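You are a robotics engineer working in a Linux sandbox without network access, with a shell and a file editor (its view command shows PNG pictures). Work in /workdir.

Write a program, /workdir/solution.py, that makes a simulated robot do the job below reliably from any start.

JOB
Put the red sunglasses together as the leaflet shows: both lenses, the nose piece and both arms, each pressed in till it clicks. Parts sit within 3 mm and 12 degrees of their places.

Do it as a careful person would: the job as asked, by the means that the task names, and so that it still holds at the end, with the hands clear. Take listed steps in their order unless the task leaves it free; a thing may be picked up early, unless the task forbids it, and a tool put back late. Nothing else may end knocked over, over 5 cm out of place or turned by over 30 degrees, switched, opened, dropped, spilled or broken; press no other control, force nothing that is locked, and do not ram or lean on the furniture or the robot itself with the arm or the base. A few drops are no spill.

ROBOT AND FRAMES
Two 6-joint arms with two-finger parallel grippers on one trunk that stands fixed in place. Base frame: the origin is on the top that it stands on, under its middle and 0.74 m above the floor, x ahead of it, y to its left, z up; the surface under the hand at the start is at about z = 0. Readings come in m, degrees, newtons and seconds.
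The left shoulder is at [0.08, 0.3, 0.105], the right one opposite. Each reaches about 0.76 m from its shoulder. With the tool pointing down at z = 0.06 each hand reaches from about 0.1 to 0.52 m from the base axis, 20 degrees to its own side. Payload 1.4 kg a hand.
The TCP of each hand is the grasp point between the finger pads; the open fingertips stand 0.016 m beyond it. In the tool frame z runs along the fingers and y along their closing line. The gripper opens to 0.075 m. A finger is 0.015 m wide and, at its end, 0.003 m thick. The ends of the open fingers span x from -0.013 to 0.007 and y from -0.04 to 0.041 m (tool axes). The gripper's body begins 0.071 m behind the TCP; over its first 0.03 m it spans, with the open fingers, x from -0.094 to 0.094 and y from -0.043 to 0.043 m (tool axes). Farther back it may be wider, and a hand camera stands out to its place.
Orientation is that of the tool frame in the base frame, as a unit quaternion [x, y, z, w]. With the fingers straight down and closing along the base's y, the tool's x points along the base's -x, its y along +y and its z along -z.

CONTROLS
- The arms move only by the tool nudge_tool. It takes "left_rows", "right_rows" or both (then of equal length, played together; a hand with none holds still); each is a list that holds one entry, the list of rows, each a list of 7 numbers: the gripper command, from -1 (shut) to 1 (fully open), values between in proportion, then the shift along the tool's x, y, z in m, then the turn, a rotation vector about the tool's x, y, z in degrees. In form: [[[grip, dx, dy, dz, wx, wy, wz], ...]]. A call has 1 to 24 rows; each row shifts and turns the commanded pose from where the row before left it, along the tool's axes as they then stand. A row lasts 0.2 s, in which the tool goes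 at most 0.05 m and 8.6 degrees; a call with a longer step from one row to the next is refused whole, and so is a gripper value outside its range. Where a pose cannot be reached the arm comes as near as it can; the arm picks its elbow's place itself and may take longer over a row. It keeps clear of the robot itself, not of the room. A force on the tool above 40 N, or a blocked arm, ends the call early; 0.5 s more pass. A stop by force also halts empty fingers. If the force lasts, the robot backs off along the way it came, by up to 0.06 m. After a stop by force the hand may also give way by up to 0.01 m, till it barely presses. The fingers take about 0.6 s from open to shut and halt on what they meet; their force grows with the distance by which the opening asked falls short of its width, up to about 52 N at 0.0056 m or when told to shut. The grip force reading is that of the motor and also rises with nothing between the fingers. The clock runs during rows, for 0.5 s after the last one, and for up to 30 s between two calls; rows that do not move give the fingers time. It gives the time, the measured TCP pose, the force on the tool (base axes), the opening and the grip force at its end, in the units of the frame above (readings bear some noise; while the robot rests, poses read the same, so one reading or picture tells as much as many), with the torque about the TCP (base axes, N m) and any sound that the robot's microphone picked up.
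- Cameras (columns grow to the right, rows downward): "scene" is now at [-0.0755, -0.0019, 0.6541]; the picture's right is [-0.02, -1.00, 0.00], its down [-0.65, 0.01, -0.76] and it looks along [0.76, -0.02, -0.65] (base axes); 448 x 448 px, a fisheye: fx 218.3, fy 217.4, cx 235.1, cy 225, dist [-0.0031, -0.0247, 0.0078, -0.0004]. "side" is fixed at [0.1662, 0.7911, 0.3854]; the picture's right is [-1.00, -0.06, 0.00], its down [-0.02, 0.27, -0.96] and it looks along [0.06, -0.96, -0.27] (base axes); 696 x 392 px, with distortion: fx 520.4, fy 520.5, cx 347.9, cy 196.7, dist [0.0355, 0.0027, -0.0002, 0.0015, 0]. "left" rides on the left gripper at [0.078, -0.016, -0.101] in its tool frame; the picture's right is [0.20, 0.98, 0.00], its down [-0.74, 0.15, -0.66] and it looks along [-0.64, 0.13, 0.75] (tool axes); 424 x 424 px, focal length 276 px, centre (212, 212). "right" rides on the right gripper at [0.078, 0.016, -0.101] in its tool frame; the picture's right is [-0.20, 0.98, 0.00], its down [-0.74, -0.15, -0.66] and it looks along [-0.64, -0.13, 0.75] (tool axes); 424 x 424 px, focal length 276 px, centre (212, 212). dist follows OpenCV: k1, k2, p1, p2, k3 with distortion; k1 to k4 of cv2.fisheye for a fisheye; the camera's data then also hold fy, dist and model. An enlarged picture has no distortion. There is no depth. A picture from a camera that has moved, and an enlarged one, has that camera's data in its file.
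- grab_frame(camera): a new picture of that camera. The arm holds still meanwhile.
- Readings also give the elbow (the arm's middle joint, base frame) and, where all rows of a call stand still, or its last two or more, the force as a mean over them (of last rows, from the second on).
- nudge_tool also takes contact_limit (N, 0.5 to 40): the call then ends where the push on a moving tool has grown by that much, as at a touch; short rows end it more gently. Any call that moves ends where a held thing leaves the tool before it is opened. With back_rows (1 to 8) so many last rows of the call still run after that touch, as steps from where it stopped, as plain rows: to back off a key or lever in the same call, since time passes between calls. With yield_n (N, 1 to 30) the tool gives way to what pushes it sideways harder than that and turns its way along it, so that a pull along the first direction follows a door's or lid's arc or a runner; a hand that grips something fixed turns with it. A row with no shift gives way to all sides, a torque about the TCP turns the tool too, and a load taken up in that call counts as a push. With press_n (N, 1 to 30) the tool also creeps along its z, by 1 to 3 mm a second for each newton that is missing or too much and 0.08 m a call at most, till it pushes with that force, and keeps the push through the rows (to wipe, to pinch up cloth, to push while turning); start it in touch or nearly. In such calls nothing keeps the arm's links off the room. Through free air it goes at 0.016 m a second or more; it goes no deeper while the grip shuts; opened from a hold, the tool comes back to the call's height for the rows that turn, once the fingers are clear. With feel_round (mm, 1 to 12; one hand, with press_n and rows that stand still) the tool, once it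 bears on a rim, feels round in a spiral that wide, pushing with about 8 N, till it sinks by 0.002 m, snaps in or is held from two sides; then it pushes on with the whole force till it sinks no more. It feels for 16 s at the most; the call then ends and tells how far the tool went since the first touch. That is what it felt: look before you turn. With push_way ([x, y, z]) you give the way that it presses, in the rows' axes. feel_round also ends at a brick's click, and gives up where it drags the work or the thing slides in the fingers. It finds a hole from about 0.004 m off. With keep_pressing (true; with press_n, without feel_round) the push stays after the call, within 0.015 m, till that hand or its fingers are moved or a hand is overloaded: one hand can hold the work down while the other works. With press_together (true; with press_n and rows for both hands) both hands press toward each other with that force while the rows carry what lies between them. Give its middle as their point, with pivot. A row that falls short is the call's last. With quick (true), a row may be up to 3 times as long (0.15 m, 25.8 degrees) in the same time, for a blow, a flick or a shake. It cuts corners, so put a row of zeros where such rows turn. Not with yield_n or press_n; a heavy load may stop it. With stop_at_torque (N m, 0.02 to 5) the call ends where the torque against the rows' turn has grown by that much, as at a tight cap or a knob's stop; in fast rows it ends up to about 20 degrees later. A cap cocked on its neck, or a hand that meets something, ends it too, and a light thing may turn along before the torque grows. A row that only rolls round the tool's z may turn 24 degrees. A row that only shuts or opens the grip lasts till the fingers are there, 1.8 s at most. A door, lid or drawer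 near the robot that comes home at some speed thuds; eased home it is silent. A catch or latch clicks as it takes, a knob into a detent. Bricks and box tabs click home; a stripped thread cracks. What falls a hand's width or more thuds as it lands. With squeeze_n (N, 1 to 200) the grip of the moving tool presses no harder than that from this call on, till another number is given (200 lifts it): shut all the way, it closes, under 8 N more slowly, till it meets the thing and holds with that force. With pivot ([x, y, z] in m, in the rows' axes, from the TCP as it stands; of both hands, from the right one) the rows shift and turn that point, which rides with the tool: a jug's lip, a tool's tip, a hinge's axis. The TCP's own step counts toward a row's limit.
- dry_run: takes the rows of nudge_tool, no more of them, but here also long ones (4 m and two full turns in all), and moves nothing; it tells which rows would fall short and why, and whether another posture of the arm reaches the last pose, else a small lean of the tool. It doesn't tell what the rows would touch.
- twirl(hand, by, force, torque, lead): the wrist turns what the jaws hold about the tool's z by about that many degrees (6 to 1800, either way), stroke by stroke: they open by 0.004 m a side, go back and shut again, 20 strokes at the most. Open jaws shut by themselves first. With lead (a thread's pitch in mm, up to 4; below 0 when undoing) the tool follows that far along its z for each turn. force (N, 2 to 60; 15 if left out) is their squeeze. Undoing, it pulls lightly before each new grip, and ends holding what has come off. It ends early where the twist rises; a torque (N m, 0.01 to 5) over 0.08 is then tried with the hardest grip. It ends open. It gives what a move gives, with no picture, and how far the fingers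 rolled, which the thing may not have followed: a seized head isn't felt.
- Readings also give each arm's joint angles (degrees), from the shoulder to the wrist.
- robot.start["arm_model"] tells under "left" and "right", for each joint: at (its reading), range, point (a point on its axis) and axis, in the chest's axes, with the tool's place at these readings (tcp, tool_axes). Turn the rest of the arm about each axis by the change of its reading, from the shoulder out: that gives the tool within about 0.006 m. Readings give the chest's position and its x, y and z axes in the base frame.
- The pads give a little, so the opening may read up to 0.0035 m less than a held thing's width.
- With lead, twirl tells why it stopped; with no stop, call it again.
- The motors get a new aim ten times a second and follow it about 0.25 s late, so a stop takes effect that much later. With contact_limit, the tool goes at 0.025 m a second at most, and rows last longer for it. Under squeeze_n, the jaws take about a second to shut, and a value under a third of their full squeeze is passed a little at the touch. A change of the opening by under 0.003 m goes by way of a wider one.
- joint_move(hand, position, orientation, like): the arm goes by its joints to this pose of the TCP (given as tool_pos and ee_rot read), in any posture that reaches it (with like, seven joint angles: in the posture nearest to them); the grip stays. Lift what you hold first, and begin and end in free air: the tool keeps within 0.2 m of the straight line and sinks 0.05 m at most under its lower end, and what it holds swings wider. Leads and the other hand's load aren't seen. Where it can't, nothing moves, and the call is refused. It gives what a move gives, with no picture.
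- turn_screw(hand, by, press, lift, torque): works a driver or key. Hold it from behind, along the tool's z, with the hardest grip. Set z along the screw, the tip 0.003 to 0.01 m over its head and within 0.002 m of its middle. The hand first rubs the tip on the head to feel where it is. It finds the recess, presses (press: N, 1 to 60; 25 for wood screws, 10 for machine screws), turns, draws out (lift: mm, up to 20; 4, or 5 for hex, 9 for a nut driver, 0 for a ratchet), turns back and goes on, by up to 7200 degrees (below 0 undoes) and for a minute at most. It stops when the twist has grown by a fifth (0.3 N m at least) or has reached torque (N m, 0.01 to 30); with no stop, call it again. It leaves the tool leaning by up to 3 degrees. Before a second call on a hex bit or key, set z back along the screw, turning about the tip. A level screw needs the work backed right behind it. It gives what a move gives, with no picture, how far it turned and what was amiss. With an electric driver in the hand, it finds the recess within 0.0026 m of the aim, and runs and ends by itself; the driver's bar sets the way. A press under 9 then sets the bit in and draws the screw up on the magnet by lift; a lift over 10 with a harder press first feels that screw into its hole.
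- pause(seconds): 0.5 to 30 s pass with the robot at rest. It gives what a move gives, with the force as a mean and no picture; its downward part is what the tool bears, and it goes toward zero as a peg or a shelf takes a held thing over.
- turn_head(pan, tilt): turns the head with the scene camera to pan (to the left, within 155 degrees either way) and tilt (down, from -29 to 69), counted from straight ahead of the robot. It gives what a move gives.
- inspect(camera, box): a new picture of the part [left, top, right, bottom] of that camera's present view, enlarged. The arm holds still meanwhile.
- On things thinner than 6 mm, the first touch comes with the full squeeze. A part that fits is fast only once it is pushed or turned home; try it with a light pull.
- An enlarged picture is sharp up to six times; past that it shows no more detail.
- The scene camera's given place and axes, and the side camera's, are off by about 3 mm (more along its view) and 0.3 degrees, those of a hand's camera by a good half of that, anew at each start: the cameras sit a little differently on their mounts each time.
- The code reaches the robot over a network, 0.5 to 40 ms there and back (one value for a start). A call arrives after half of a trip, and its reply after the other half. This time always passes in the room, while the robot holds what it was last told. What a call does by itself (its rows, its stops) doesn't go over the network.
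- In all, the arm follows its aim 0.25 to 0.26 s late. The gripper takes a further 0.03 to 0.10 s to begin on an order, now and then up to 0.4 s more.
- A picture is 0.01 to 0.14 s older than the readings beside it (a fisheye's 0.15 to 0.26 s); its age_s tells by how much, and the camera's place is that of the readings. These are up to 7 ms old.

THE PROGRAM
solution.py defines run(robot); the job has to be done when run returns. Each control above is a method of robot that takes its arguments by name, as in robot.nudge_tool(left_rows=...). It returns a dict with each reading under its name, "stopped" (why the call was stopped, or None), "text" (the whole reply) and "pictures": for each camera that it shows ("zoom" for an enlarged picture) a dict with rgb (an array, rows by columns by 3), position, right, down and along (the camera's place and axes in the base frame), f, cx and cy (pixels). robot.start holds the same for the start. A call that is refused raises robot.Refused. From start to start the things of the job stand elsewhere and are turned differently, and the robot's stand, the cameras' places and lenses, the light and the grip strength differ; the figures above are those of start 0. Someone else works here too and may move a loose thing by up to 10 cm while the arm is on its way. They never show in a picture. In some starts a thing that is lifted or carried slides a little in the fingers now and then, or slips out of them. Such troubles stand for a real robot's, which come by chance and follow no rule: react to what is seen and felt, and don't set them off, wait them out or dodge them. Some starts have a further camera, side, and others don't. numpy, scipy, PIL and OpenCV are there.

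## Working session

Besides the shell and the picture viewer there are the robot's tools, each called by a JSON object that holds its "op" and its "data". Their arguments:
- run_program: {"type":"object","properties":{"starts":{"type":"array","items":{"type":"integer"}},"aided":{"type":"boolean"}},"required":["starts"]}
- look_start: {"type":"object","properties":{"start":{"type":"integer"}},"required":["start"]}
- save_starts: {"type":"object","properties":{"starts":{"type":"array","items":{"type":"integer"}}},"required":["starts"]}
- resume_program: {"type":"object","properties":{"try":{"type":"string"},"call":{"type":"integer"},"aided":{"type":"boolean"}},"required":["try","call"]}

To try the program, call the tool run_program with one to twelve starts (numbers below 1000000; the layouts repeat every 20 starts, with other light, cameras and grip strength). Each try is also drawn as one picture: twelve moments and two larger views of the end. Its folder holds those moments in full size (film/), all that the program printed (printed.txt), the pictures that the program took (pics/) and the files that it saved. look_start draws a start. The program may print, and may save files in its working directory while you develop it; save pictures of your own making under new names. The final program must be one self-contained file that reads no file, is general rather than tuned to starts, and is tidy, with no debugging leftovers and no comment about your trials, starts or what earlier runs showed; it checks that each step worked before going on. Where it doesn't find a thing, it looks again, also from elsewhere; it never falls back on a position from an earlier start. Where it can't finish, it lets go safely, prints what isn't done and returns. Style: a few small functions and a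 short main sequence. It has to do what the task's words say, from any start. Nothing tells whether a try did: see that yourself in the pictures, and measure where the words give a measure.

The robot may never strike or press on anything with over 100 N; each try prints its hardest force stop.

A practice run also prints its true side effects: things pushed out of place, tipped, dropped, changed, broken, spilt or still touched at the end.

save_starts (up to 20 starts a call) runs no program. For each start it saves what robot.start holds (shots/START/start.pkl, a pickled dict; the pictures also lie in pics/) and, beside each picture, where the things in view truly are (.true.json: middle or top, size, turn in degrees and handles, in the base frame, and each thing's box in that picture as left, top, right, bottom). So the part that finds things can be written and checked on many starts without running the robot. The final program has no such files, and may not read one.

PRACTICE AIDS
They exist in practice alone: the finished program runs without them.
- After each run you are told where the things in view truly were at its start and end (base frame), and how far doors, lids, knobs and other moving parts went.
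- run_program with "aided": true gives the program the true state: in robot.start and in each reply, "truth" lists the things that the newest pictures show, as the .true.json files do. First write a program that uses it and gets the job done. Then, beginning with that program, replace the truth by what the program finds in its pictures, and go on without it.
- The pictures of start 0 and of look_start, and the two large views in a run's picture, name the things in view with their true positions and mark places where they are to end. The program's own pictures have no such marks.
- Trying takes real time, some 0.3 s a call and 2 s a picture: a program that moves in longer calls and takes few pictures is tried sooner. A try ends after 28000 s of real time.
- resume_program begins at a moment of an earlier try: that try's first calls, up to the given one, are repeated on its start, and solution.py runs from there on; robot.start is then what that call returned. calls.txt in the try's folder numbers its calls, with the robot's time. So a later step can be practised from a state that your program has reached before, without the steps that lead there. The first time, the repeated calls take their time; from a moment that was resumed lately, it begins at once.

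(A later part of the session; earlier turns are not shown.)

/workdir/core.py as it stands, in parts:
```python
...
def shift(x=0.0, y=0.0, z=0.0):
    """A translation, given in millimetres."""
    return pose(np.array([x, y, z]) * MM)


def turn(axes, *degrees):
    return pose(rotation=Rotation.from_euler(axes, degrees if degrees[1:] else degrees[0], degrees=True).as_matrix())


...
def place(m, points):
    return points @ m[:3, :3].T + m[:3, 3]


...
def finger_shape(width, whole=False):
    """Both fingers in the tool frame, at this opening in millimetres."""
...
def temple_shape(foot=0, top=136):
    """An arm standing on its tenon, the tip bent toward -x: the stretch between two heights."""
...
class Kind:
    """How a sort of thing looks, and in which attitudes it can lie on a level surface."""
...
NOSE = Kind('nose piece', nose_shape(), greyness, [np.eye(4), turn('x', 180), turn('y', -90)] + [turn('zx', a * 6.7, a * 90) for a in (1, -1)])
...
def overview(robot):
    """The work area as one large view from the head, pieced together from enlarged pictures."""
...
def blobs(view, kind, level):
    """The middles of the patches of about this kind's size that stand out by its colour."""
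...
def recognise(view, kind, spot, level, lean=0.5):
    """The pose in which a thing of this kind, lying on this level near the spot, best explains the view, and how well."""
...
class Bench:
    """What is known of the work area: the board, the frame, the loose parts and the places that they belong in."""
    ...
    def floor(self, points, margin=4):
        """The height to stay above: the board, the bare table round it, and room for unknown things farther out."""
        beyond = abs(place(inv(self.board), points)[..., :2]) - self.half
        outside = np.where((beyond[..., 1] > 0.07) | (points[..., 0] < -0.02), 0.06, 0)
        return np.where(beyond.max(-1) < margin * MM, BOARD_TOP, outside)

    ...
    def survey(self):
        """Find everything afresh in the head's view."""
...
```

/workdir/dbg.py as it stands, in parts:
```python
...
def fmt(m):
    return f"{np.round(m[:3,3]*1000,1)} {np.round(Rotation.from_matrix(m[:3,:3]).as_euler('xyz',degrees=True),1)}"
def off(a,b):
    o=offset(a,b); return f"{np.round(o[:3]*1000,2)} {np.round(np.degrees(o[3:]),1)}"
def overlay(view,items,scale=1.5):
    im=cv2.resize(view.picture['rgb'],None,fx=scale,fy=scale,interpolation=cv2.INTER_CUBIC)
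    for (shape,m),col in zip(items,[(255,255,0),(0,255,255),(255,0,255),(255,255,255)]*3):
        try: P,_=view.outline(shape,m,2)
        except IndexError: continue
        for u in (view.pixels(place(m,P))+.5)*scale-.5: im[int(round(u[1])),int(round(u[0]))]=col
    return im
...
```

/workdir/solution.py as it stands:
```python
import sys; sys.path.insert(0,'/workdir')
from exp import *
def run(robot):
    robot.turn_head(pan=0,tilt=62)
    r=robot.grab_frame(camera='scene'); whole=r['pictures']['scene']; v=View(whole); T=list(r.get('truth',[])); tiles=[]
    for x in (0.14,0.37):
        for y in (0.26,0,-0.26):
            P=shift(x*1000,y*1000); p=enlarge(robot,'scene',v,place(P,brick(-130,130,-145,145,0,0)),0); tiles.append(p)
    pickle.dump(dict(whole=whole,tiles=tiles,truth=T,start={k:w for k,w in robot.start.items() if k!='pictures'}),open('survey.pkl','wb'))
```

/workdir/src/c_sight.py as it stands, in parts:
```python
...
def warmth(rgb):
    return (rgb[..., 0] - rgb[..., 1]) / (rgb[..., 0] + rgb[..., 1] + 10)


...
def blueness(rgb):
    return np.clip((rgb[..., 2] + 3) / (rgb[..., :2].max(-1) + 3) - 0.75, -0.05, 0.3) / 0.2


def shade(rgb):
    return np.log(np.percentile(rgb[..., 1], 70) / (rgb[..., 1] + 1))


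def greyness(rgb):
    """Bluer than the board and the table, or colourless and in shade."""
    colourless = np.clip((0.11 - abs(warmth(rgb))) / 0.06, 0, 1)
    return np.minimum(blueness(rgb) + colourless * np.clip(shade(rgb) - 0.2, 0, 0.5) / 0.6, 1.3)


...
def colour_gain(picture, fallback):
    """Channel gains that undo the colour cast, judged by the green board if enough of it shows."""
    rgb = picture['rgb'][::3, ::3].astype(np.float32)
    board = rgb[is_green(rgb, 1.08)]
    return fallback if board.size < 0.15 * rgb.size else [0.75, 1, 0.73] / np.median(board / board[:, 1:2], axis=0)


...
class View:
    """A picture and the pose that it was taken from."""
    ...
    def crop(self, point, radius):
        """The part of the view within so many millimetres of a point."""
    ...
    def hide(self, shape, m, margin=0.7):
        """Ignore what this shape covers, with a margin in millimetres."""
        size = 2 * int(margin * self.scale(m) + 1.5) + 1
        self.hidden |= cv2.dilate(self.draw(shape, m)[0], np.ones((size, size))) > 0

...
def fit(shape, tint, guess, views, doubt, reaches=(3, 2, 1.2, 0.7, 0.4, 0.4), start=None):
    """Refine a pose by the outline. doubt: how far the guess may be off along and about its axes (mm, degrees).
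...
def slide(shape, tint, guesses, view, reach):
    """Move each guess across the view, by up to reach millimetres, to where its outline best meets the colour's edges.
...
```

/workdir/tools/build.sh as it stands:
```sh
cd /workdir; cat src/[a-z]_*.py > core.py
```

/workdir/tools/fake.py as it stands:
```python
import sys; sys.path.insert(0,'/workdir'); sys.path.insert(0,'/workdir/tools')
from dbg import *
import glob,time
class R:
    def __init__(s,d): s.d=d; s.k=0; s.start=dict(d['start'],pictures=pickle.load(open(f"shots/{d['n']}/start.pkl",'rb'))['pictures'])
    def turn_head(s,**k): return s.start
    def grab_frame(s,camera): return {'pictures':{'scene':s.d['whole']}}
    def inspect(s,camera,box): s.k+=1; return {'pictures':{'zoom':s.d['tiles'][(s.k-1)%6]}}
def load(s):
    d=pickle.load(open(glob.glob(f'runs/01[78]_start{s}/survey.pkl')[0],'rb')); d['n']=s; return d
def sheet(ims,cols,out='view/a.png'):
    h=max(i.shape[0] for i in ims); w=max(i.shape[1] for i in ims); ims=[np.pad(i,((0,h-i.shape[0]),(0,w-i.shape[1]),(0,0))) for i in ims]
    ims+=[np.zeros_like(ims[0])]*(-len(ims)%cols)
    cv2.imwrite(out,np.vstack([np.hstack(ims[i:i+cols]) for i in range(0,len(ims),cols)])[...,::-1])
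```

View /workdir/view/a.png

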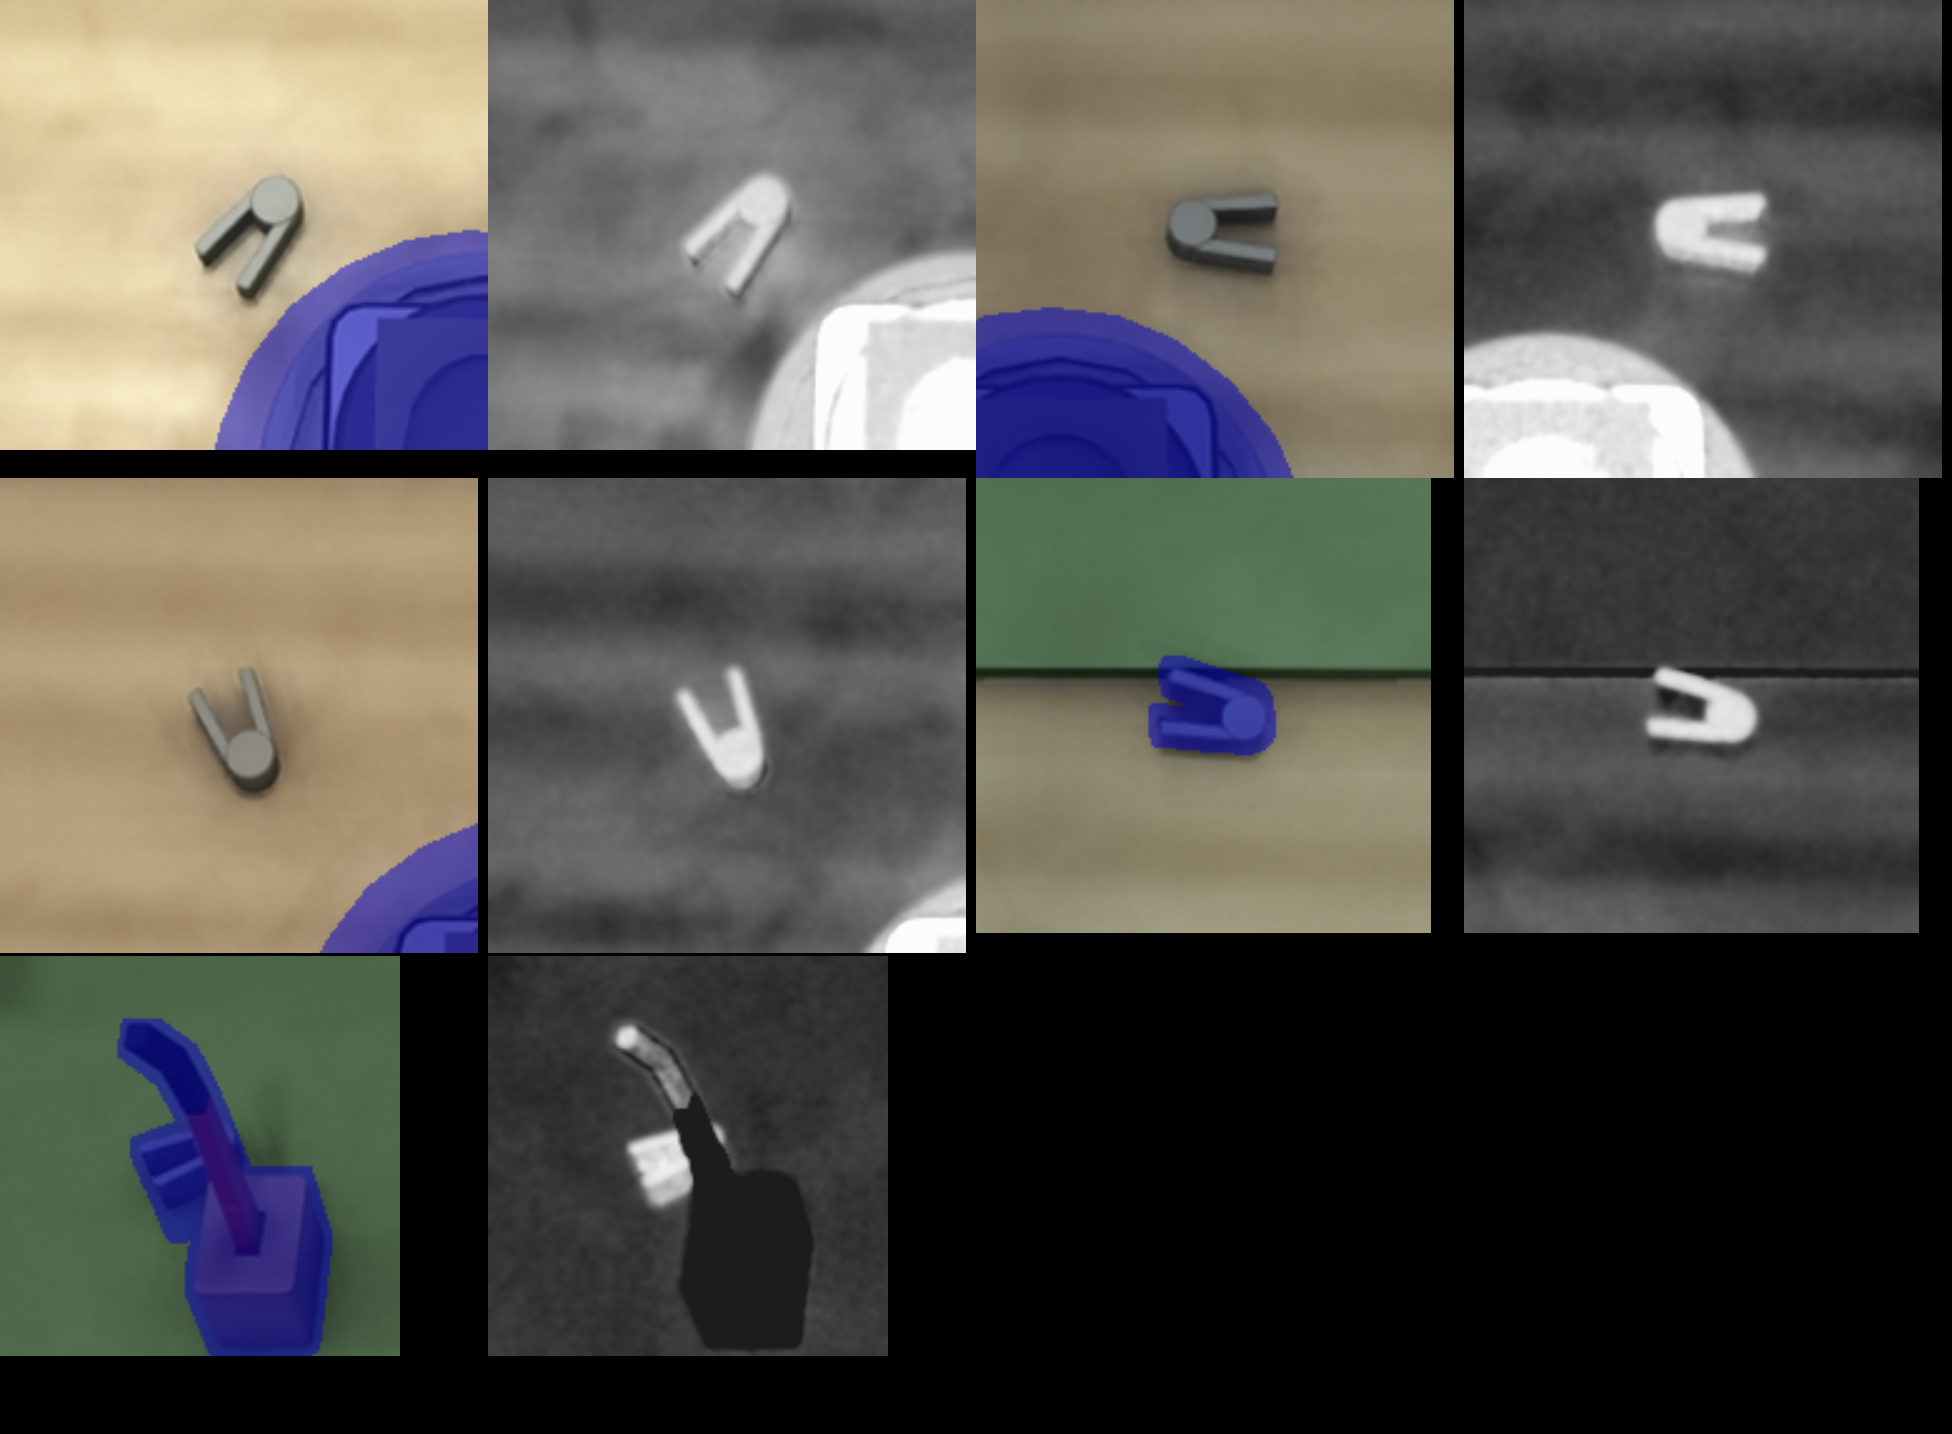

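```bash
cd /workdir; cat > tools/t.py <<'E'
import sys; sys.path.insert(0,'/workdir/tools')
from fake import *
ims=[]
for s in (3,17,2):
    d=load(s); b=Bench(R(d)); b.survey(); v=overview(R(d))
    T=[t for t in d['truth'] if t['name']=='nose piece'][0]
    for spot in blobs(v,NOSE,.016):
        if norm(spot-T['centre'])<.04:
            print(s,spot*1000,b.floor(spot,0),place(inv(b.board),spot)*1000); m,q=recognise(v,NOSE,spot,0); print(fmt(m),q); ims.append(overlay(v.crop(spot,40),[(NOSE.shape,m)],3))
    for t in b.loose:
        if t.kind is TEMPLE: ims.append(overlay(v.crop(t.middle,80),[(temple_shape(26),t.pose)],2.5))
sheet(ims,5)
E
python tools/t.py
```

```text
standing [np.float64(0.86), np.float64(0.41)]
standing [np.float64(0.93), np.float64(0.48)]
3 [66.57 52.56 16.  ] 0.0 [-272.21  -13.74    8.  ]
[71.5 47.4 -0. ] [ -0.1   0.  -42. ] 0.527027027027027
standing [np.float64(0.7), np.float64(0.44)]
standing [np.float64(0.87), np.float64(0.46)]
17 [ 84.1  -42.05  16.  ] 0.0 [-251.07   40.5     8.  ]
[ 86.2 -34.3   0. ] [ 0.  -0.  89.4] 0.5142857142857142
standing [np.float64(0.53), np.float64(0.33)]
standing [np.float64(0.8), np.float64(0.44)]
2 [ 308.31 -303.42   16.  ] 0.008 [  22.98 -224.88    8.  ]
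[ 317.8 -314.4   -0. ] [  0.    0.  -56.2] 0.9538461538461539
```

View /workdir/view/a.png

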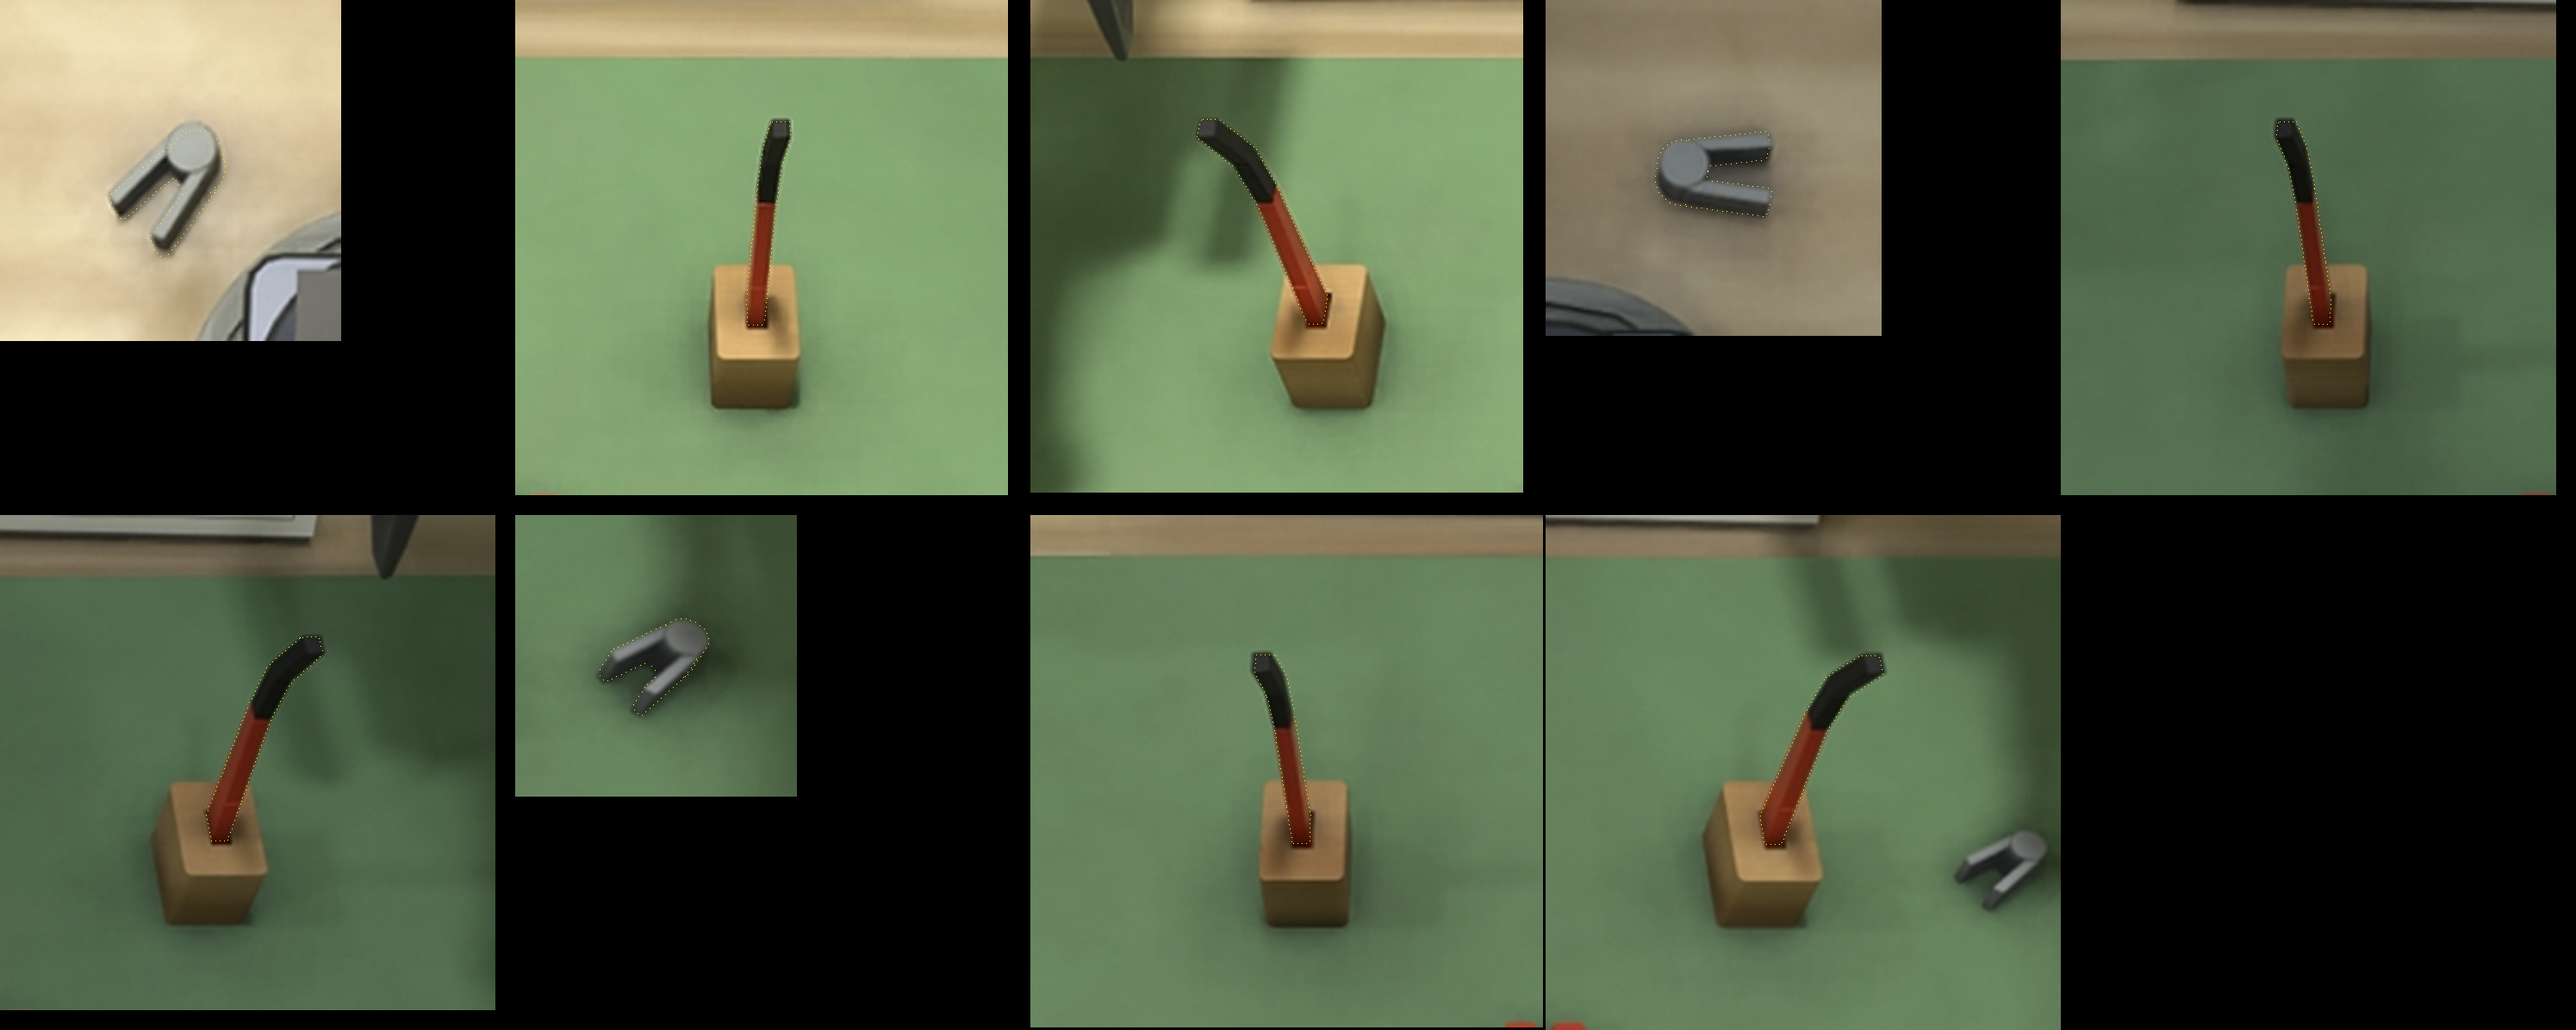

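```bash
cd /workdir; cat > tools/t.py <<'E'
import sys; sys.path.insert(0,'/workdir/tools')
from fake import *
def mk(s0,s1,c0,c1,w0=0):
    def t(rgb):
        col=np.clip((c0-abs(warmth(rgb)-w0))/c1,0,1)
        return np.minimum(blueness(rgb)+col*np.clip(shade(rgb)-s0,0,.5)/s1,1.3)
    return t
def mx(s0,s1,c0,c1,w0=0):
    def t(rgb):
        col=np.clip((c0-abs(warmth(rgb)-w0))/c1,0,1)
        return np.maximum(blueness(rgb),col*np.clip((shade(rgb)-s0)/s1,0,1.2))
    return t
T_={'blue':blueness,'cur':greyness,'s.45':mk(.45,.5,.11,.06),'s.6':mk(.6,.5,.11,.06),'nar':mk(.2,.6,.07,.04,-.02),'nar.4':mk(.4,.5,.08,.04,-.02),'mx.3':mx(.3,.5,.11,.06),'mx.45':mx(.45,.5,.11,.06),'mxn':mx(.3,.5,.09,.05,-.02)}
print(list(T_)); Q=[]
for s in range(20):
    d=load(s); v=overview(R(d)); T=[t for t in d['truth'] if t['name']=='nose piece'][0]
    spot=min(blobs(v,NOSE,.016),key=lambda p:norm(p-T['centre'])); q=[]
    for t in T_.values():
        K=Kind('n',NOSE.shape,t); q.append(recognise(v,K,spot,0 if s in(3,17,18,11) else .008,15 if s==11 else .5)[1])
    print(s,np.array(q)); Q.append(q)
print(np.mean(Q,0))
L=pickle.load(open('runs/011_start15/log.pkl','rb')); print(type(L),len(L),[type(x) for x in L][:10])
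E
python tools/t.py; cat runs/011_start15/solution.py
```

```text
['blue', 'cur', 's.45', 's.6', 'nar', 'nar.4', 'mx.3', 'mx.45', 'mxn']
0 [0.85 0.96 0.98 0.94 0.96 0.96 0.94 0.88 0.96]
1 [0.82 0.97 0.98 0.95 0.94 0.98 0.9  0.92 0.97]
2 [0.94 0.94 0.94 0.94 0.95 0.95 0.91 0.91 0.89]
3 [0.53 0.53 0.81 0.91 0.5  0.73 0.93 0.96 0.93]
4 [0.94 0.98 0.98 0.92 0.98 0.98 0.92 0.94 0.9 ]
5 [0.79 0.95 0.98 0.93 0.82 0.97 0.86 0.81 0.84]
6 [0.9  0.98 1.   0.94 0.94 1.   0.94 0.94 0.92]
7 [0.84 0.98 0.98 0.94 0.96 0.98 0.9  0.86 0.92]
8 [0.73 0.97 0.96 0.94 0.93 0.99 0.8  0.73 0.84]
9 [0.6  0.66 0.66 0.63 0.63 0.64 0.63 0.66 0.65]
10 [0.95 1.   0.98 0.95 0.97 1.   0.95 0.97 0.93]
11 [1.   0.87 0.81 0.89 0.9  0.83 0.64 0.66 0.67]
12 [0.9  0.98 0.94 0.9  0.98 0.98 0.9  0.9  0.9 ]
13 [0.89 0.95 0.94 0.95 0.89 0.92 0.89 0.89 0.94]
14 [0.73 0.97 0.93 0.89 0.94 0.95 0.88 0.87 0.94]
15 [0.91 1.   1.   1.   1.   1.   0.96 0.96 1.  ]
16 [0.78 0.96 0.96 0.96 0.93 0.96 0.85 0.85 0.89]
17 [0.94 0.51 0.79 0.86 0.71 0.76 0.85 0.96 0.89]
18 [0.86 0.59 0.96 1.   0.64 0.9  0.99 1.   1.  ]
19 [0.93 0.86 0.88 0.91 0.85 0.9  0.82 0.88 0.88]
[0.84 0.88 0.92 0.92 0.87 0.92 0.87 0.88 0.89]
<class 'dict'> 6 [<class 'str'>, <class 'str'>, <class 'str'>, <class 'str'>, <class 'str'>, <class 'str'>]
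import sys; sys.path.insert(0,'/workdir')
from exp import *
ARM=temple_shape()
def run(robot):
    F=truth(robot.start,'sunglasses frame')[0]; log={'F':F,'nose':[],'arm':[],'block':[],'lens':[],'frame':[]}
    N=shift(329,-11,8)@turn('z',55)@shift(7.6)
    for name,s in (('right',-1),('left',1)):
        h=Hand(robot,name); h.find_mount(); home=h.pose; A=F@shift(80,140*s,4)
        for k,(x,y,z,yaw,tilt) in enumerate(((20,0,70,0,0),(30,-10,60,45,0),(30,-10,60,90,0),(20,-20,50,90,15),(30,0,60,20,-20),(10,70,70,0,0),(20,60,70,-45,0),(10,70,90,-80,0),(-20,70,60,0,-20))):
            goal=F@shift(x,y*s,z)@turn('z',-s*yaw)@turn('y',tilt)@DOWN
            try:
                if not h.reaches(goal): print('unreachable',k); continue
                travel(h,goal,Room(s,75,obstacles(F),floor))
            except Trouble as e: print(k,e); continue
            v=sync(h,F,None,True); v=sync(h,F,f'{name}{k}'); log['frame'].append((v.picture,v.camera,h.pose,h.width))
            for key,P in (('nose',place(N,corners(NOSE))),) if k<5 else (('arm',place(A,corners(temple_shape(True)))),('block',place(A,brick(-20,20,-14,14,-4,40)))):
                w=h.look(P,3); log[key].append((w.picture,w.camera,h.pose,h.width,s))
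        travel(h,home,Room(s,75,obstacles(F),floor))
        pickle.dump(log,open('log.pkl','wb'))
```

```bash
cd /workdir; sed -i 's|np.clip(shade(rgb) - 0.2, 0, 0.5) / 0.6, 1.3)|np.clip(2 * shade(rgb) - 1.1, 0, 1), 1.3)|' src/c_sight.py; sh tools/build.sh; cat > tools/t.py <<'E'
import sys; sys.path.insert(0,'/workdir/tools')
from fake import *
L=pickle.load(open('runs/011_start15/log.pkl','rb'))
N=shift(329,-11,8)@turn('z',55)@shift(7.6); ims=[]
for t in (blueness,greyness):
  print(t.__name__)
  for p,c,hp,w,s in L['nose']:
    v=View(p,c,colour_gain(p,1)); v.hide(finger_shape(w,True),hp)
    m,q=fit(NOSE.shape,t,N,[v],(8,8,8,1,1,10),start=slide(NOSE.shape,t,[N],v,6)[0]); d=(m[:3,3]-N[:3,3])@c[:3,:3]*1000
    print(off(N,m),round(q,2),'cam',d)
    if t is greyness: ims.append(overlay(v,[(NOSE.shape,m)],1))
sheet(ims,4)
E
python tools/t.py
```

```text
blueness
[-0.63  0.74  0.22] [ 0.  -0.2  0.3] 0.97 cam [-0.27 -0.57 -0.77]
[-0.42  0.3  -0.85] [-0.6 -0.4  0.5] 0.92 cam [ 0.12 -0.94  0.31]
[-0.21  0.22 -0.73] [-0.6  0.   0.3] 0.94 cam [ 0.28 -0.55  0.49]
[-0.46  0.61  0.14] [-0.1 -0.5  0.6] 0.88 cam [ 0.12 -0.27 -0.72]
[-0.62  0.51  0.3 ] [-0.2 -0.3  0.2] 0.94 cam [-0.06 -0.38 -0.77]
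[-0.44  1.02  0.16] [ 0.5 -0.3  0.6] 0.97 cam [-0.4  -0.69 -0.8 ]
[-0.35  0.43 -0.25] [0.2 0.1 0.2] 0.93 cam [-0.55 -0.22  0.14]
[-0.76  1.01  0.28] [ 0.4 -0.1  0.2] 0.95 cam [-0.29 -0.38 -1.2 ]
greyness
[-0.66  0.88  0.4 ] [ 0.1 -0.2  0.2] 0.97 cam [-0.25 -0.56 -1.  ]
[-0.48  0.38 -0.74] [-0.4 -0.4  0.5] 0.93 cam [ 0.17 -0.93  0.18]
[-0.2   0.18 -0.75] [-0.8 -0.   0.3] 0.94 cam [ 0.23 -0.57  0.5 ]
[-0.86  1.07  0.61] [-0.1 -0.3  0.2] 0.87 cam [ 0.21 -0.16 -1.47]
[-0.72  0.68  0.5 ] [ 0.1 -0.3  0.1] 0.94 cam [ 0.01 -0.38 -1.04]
[-0.48  1.31  0.52] [ 0.5 -0.3  0.6] 0.96 cam [-0.43 -0.67 -1.25]
[-0.23  0.66  0.1 ] [ 0.3 -0.   0.3] 0.93 cam [-0.62 -0.18 -0.28]
[-0.84  1.37  0.6 ] [-0.  -0.4  0.5] 0.95 cam [-0.23 -0.27 -1.68]
```

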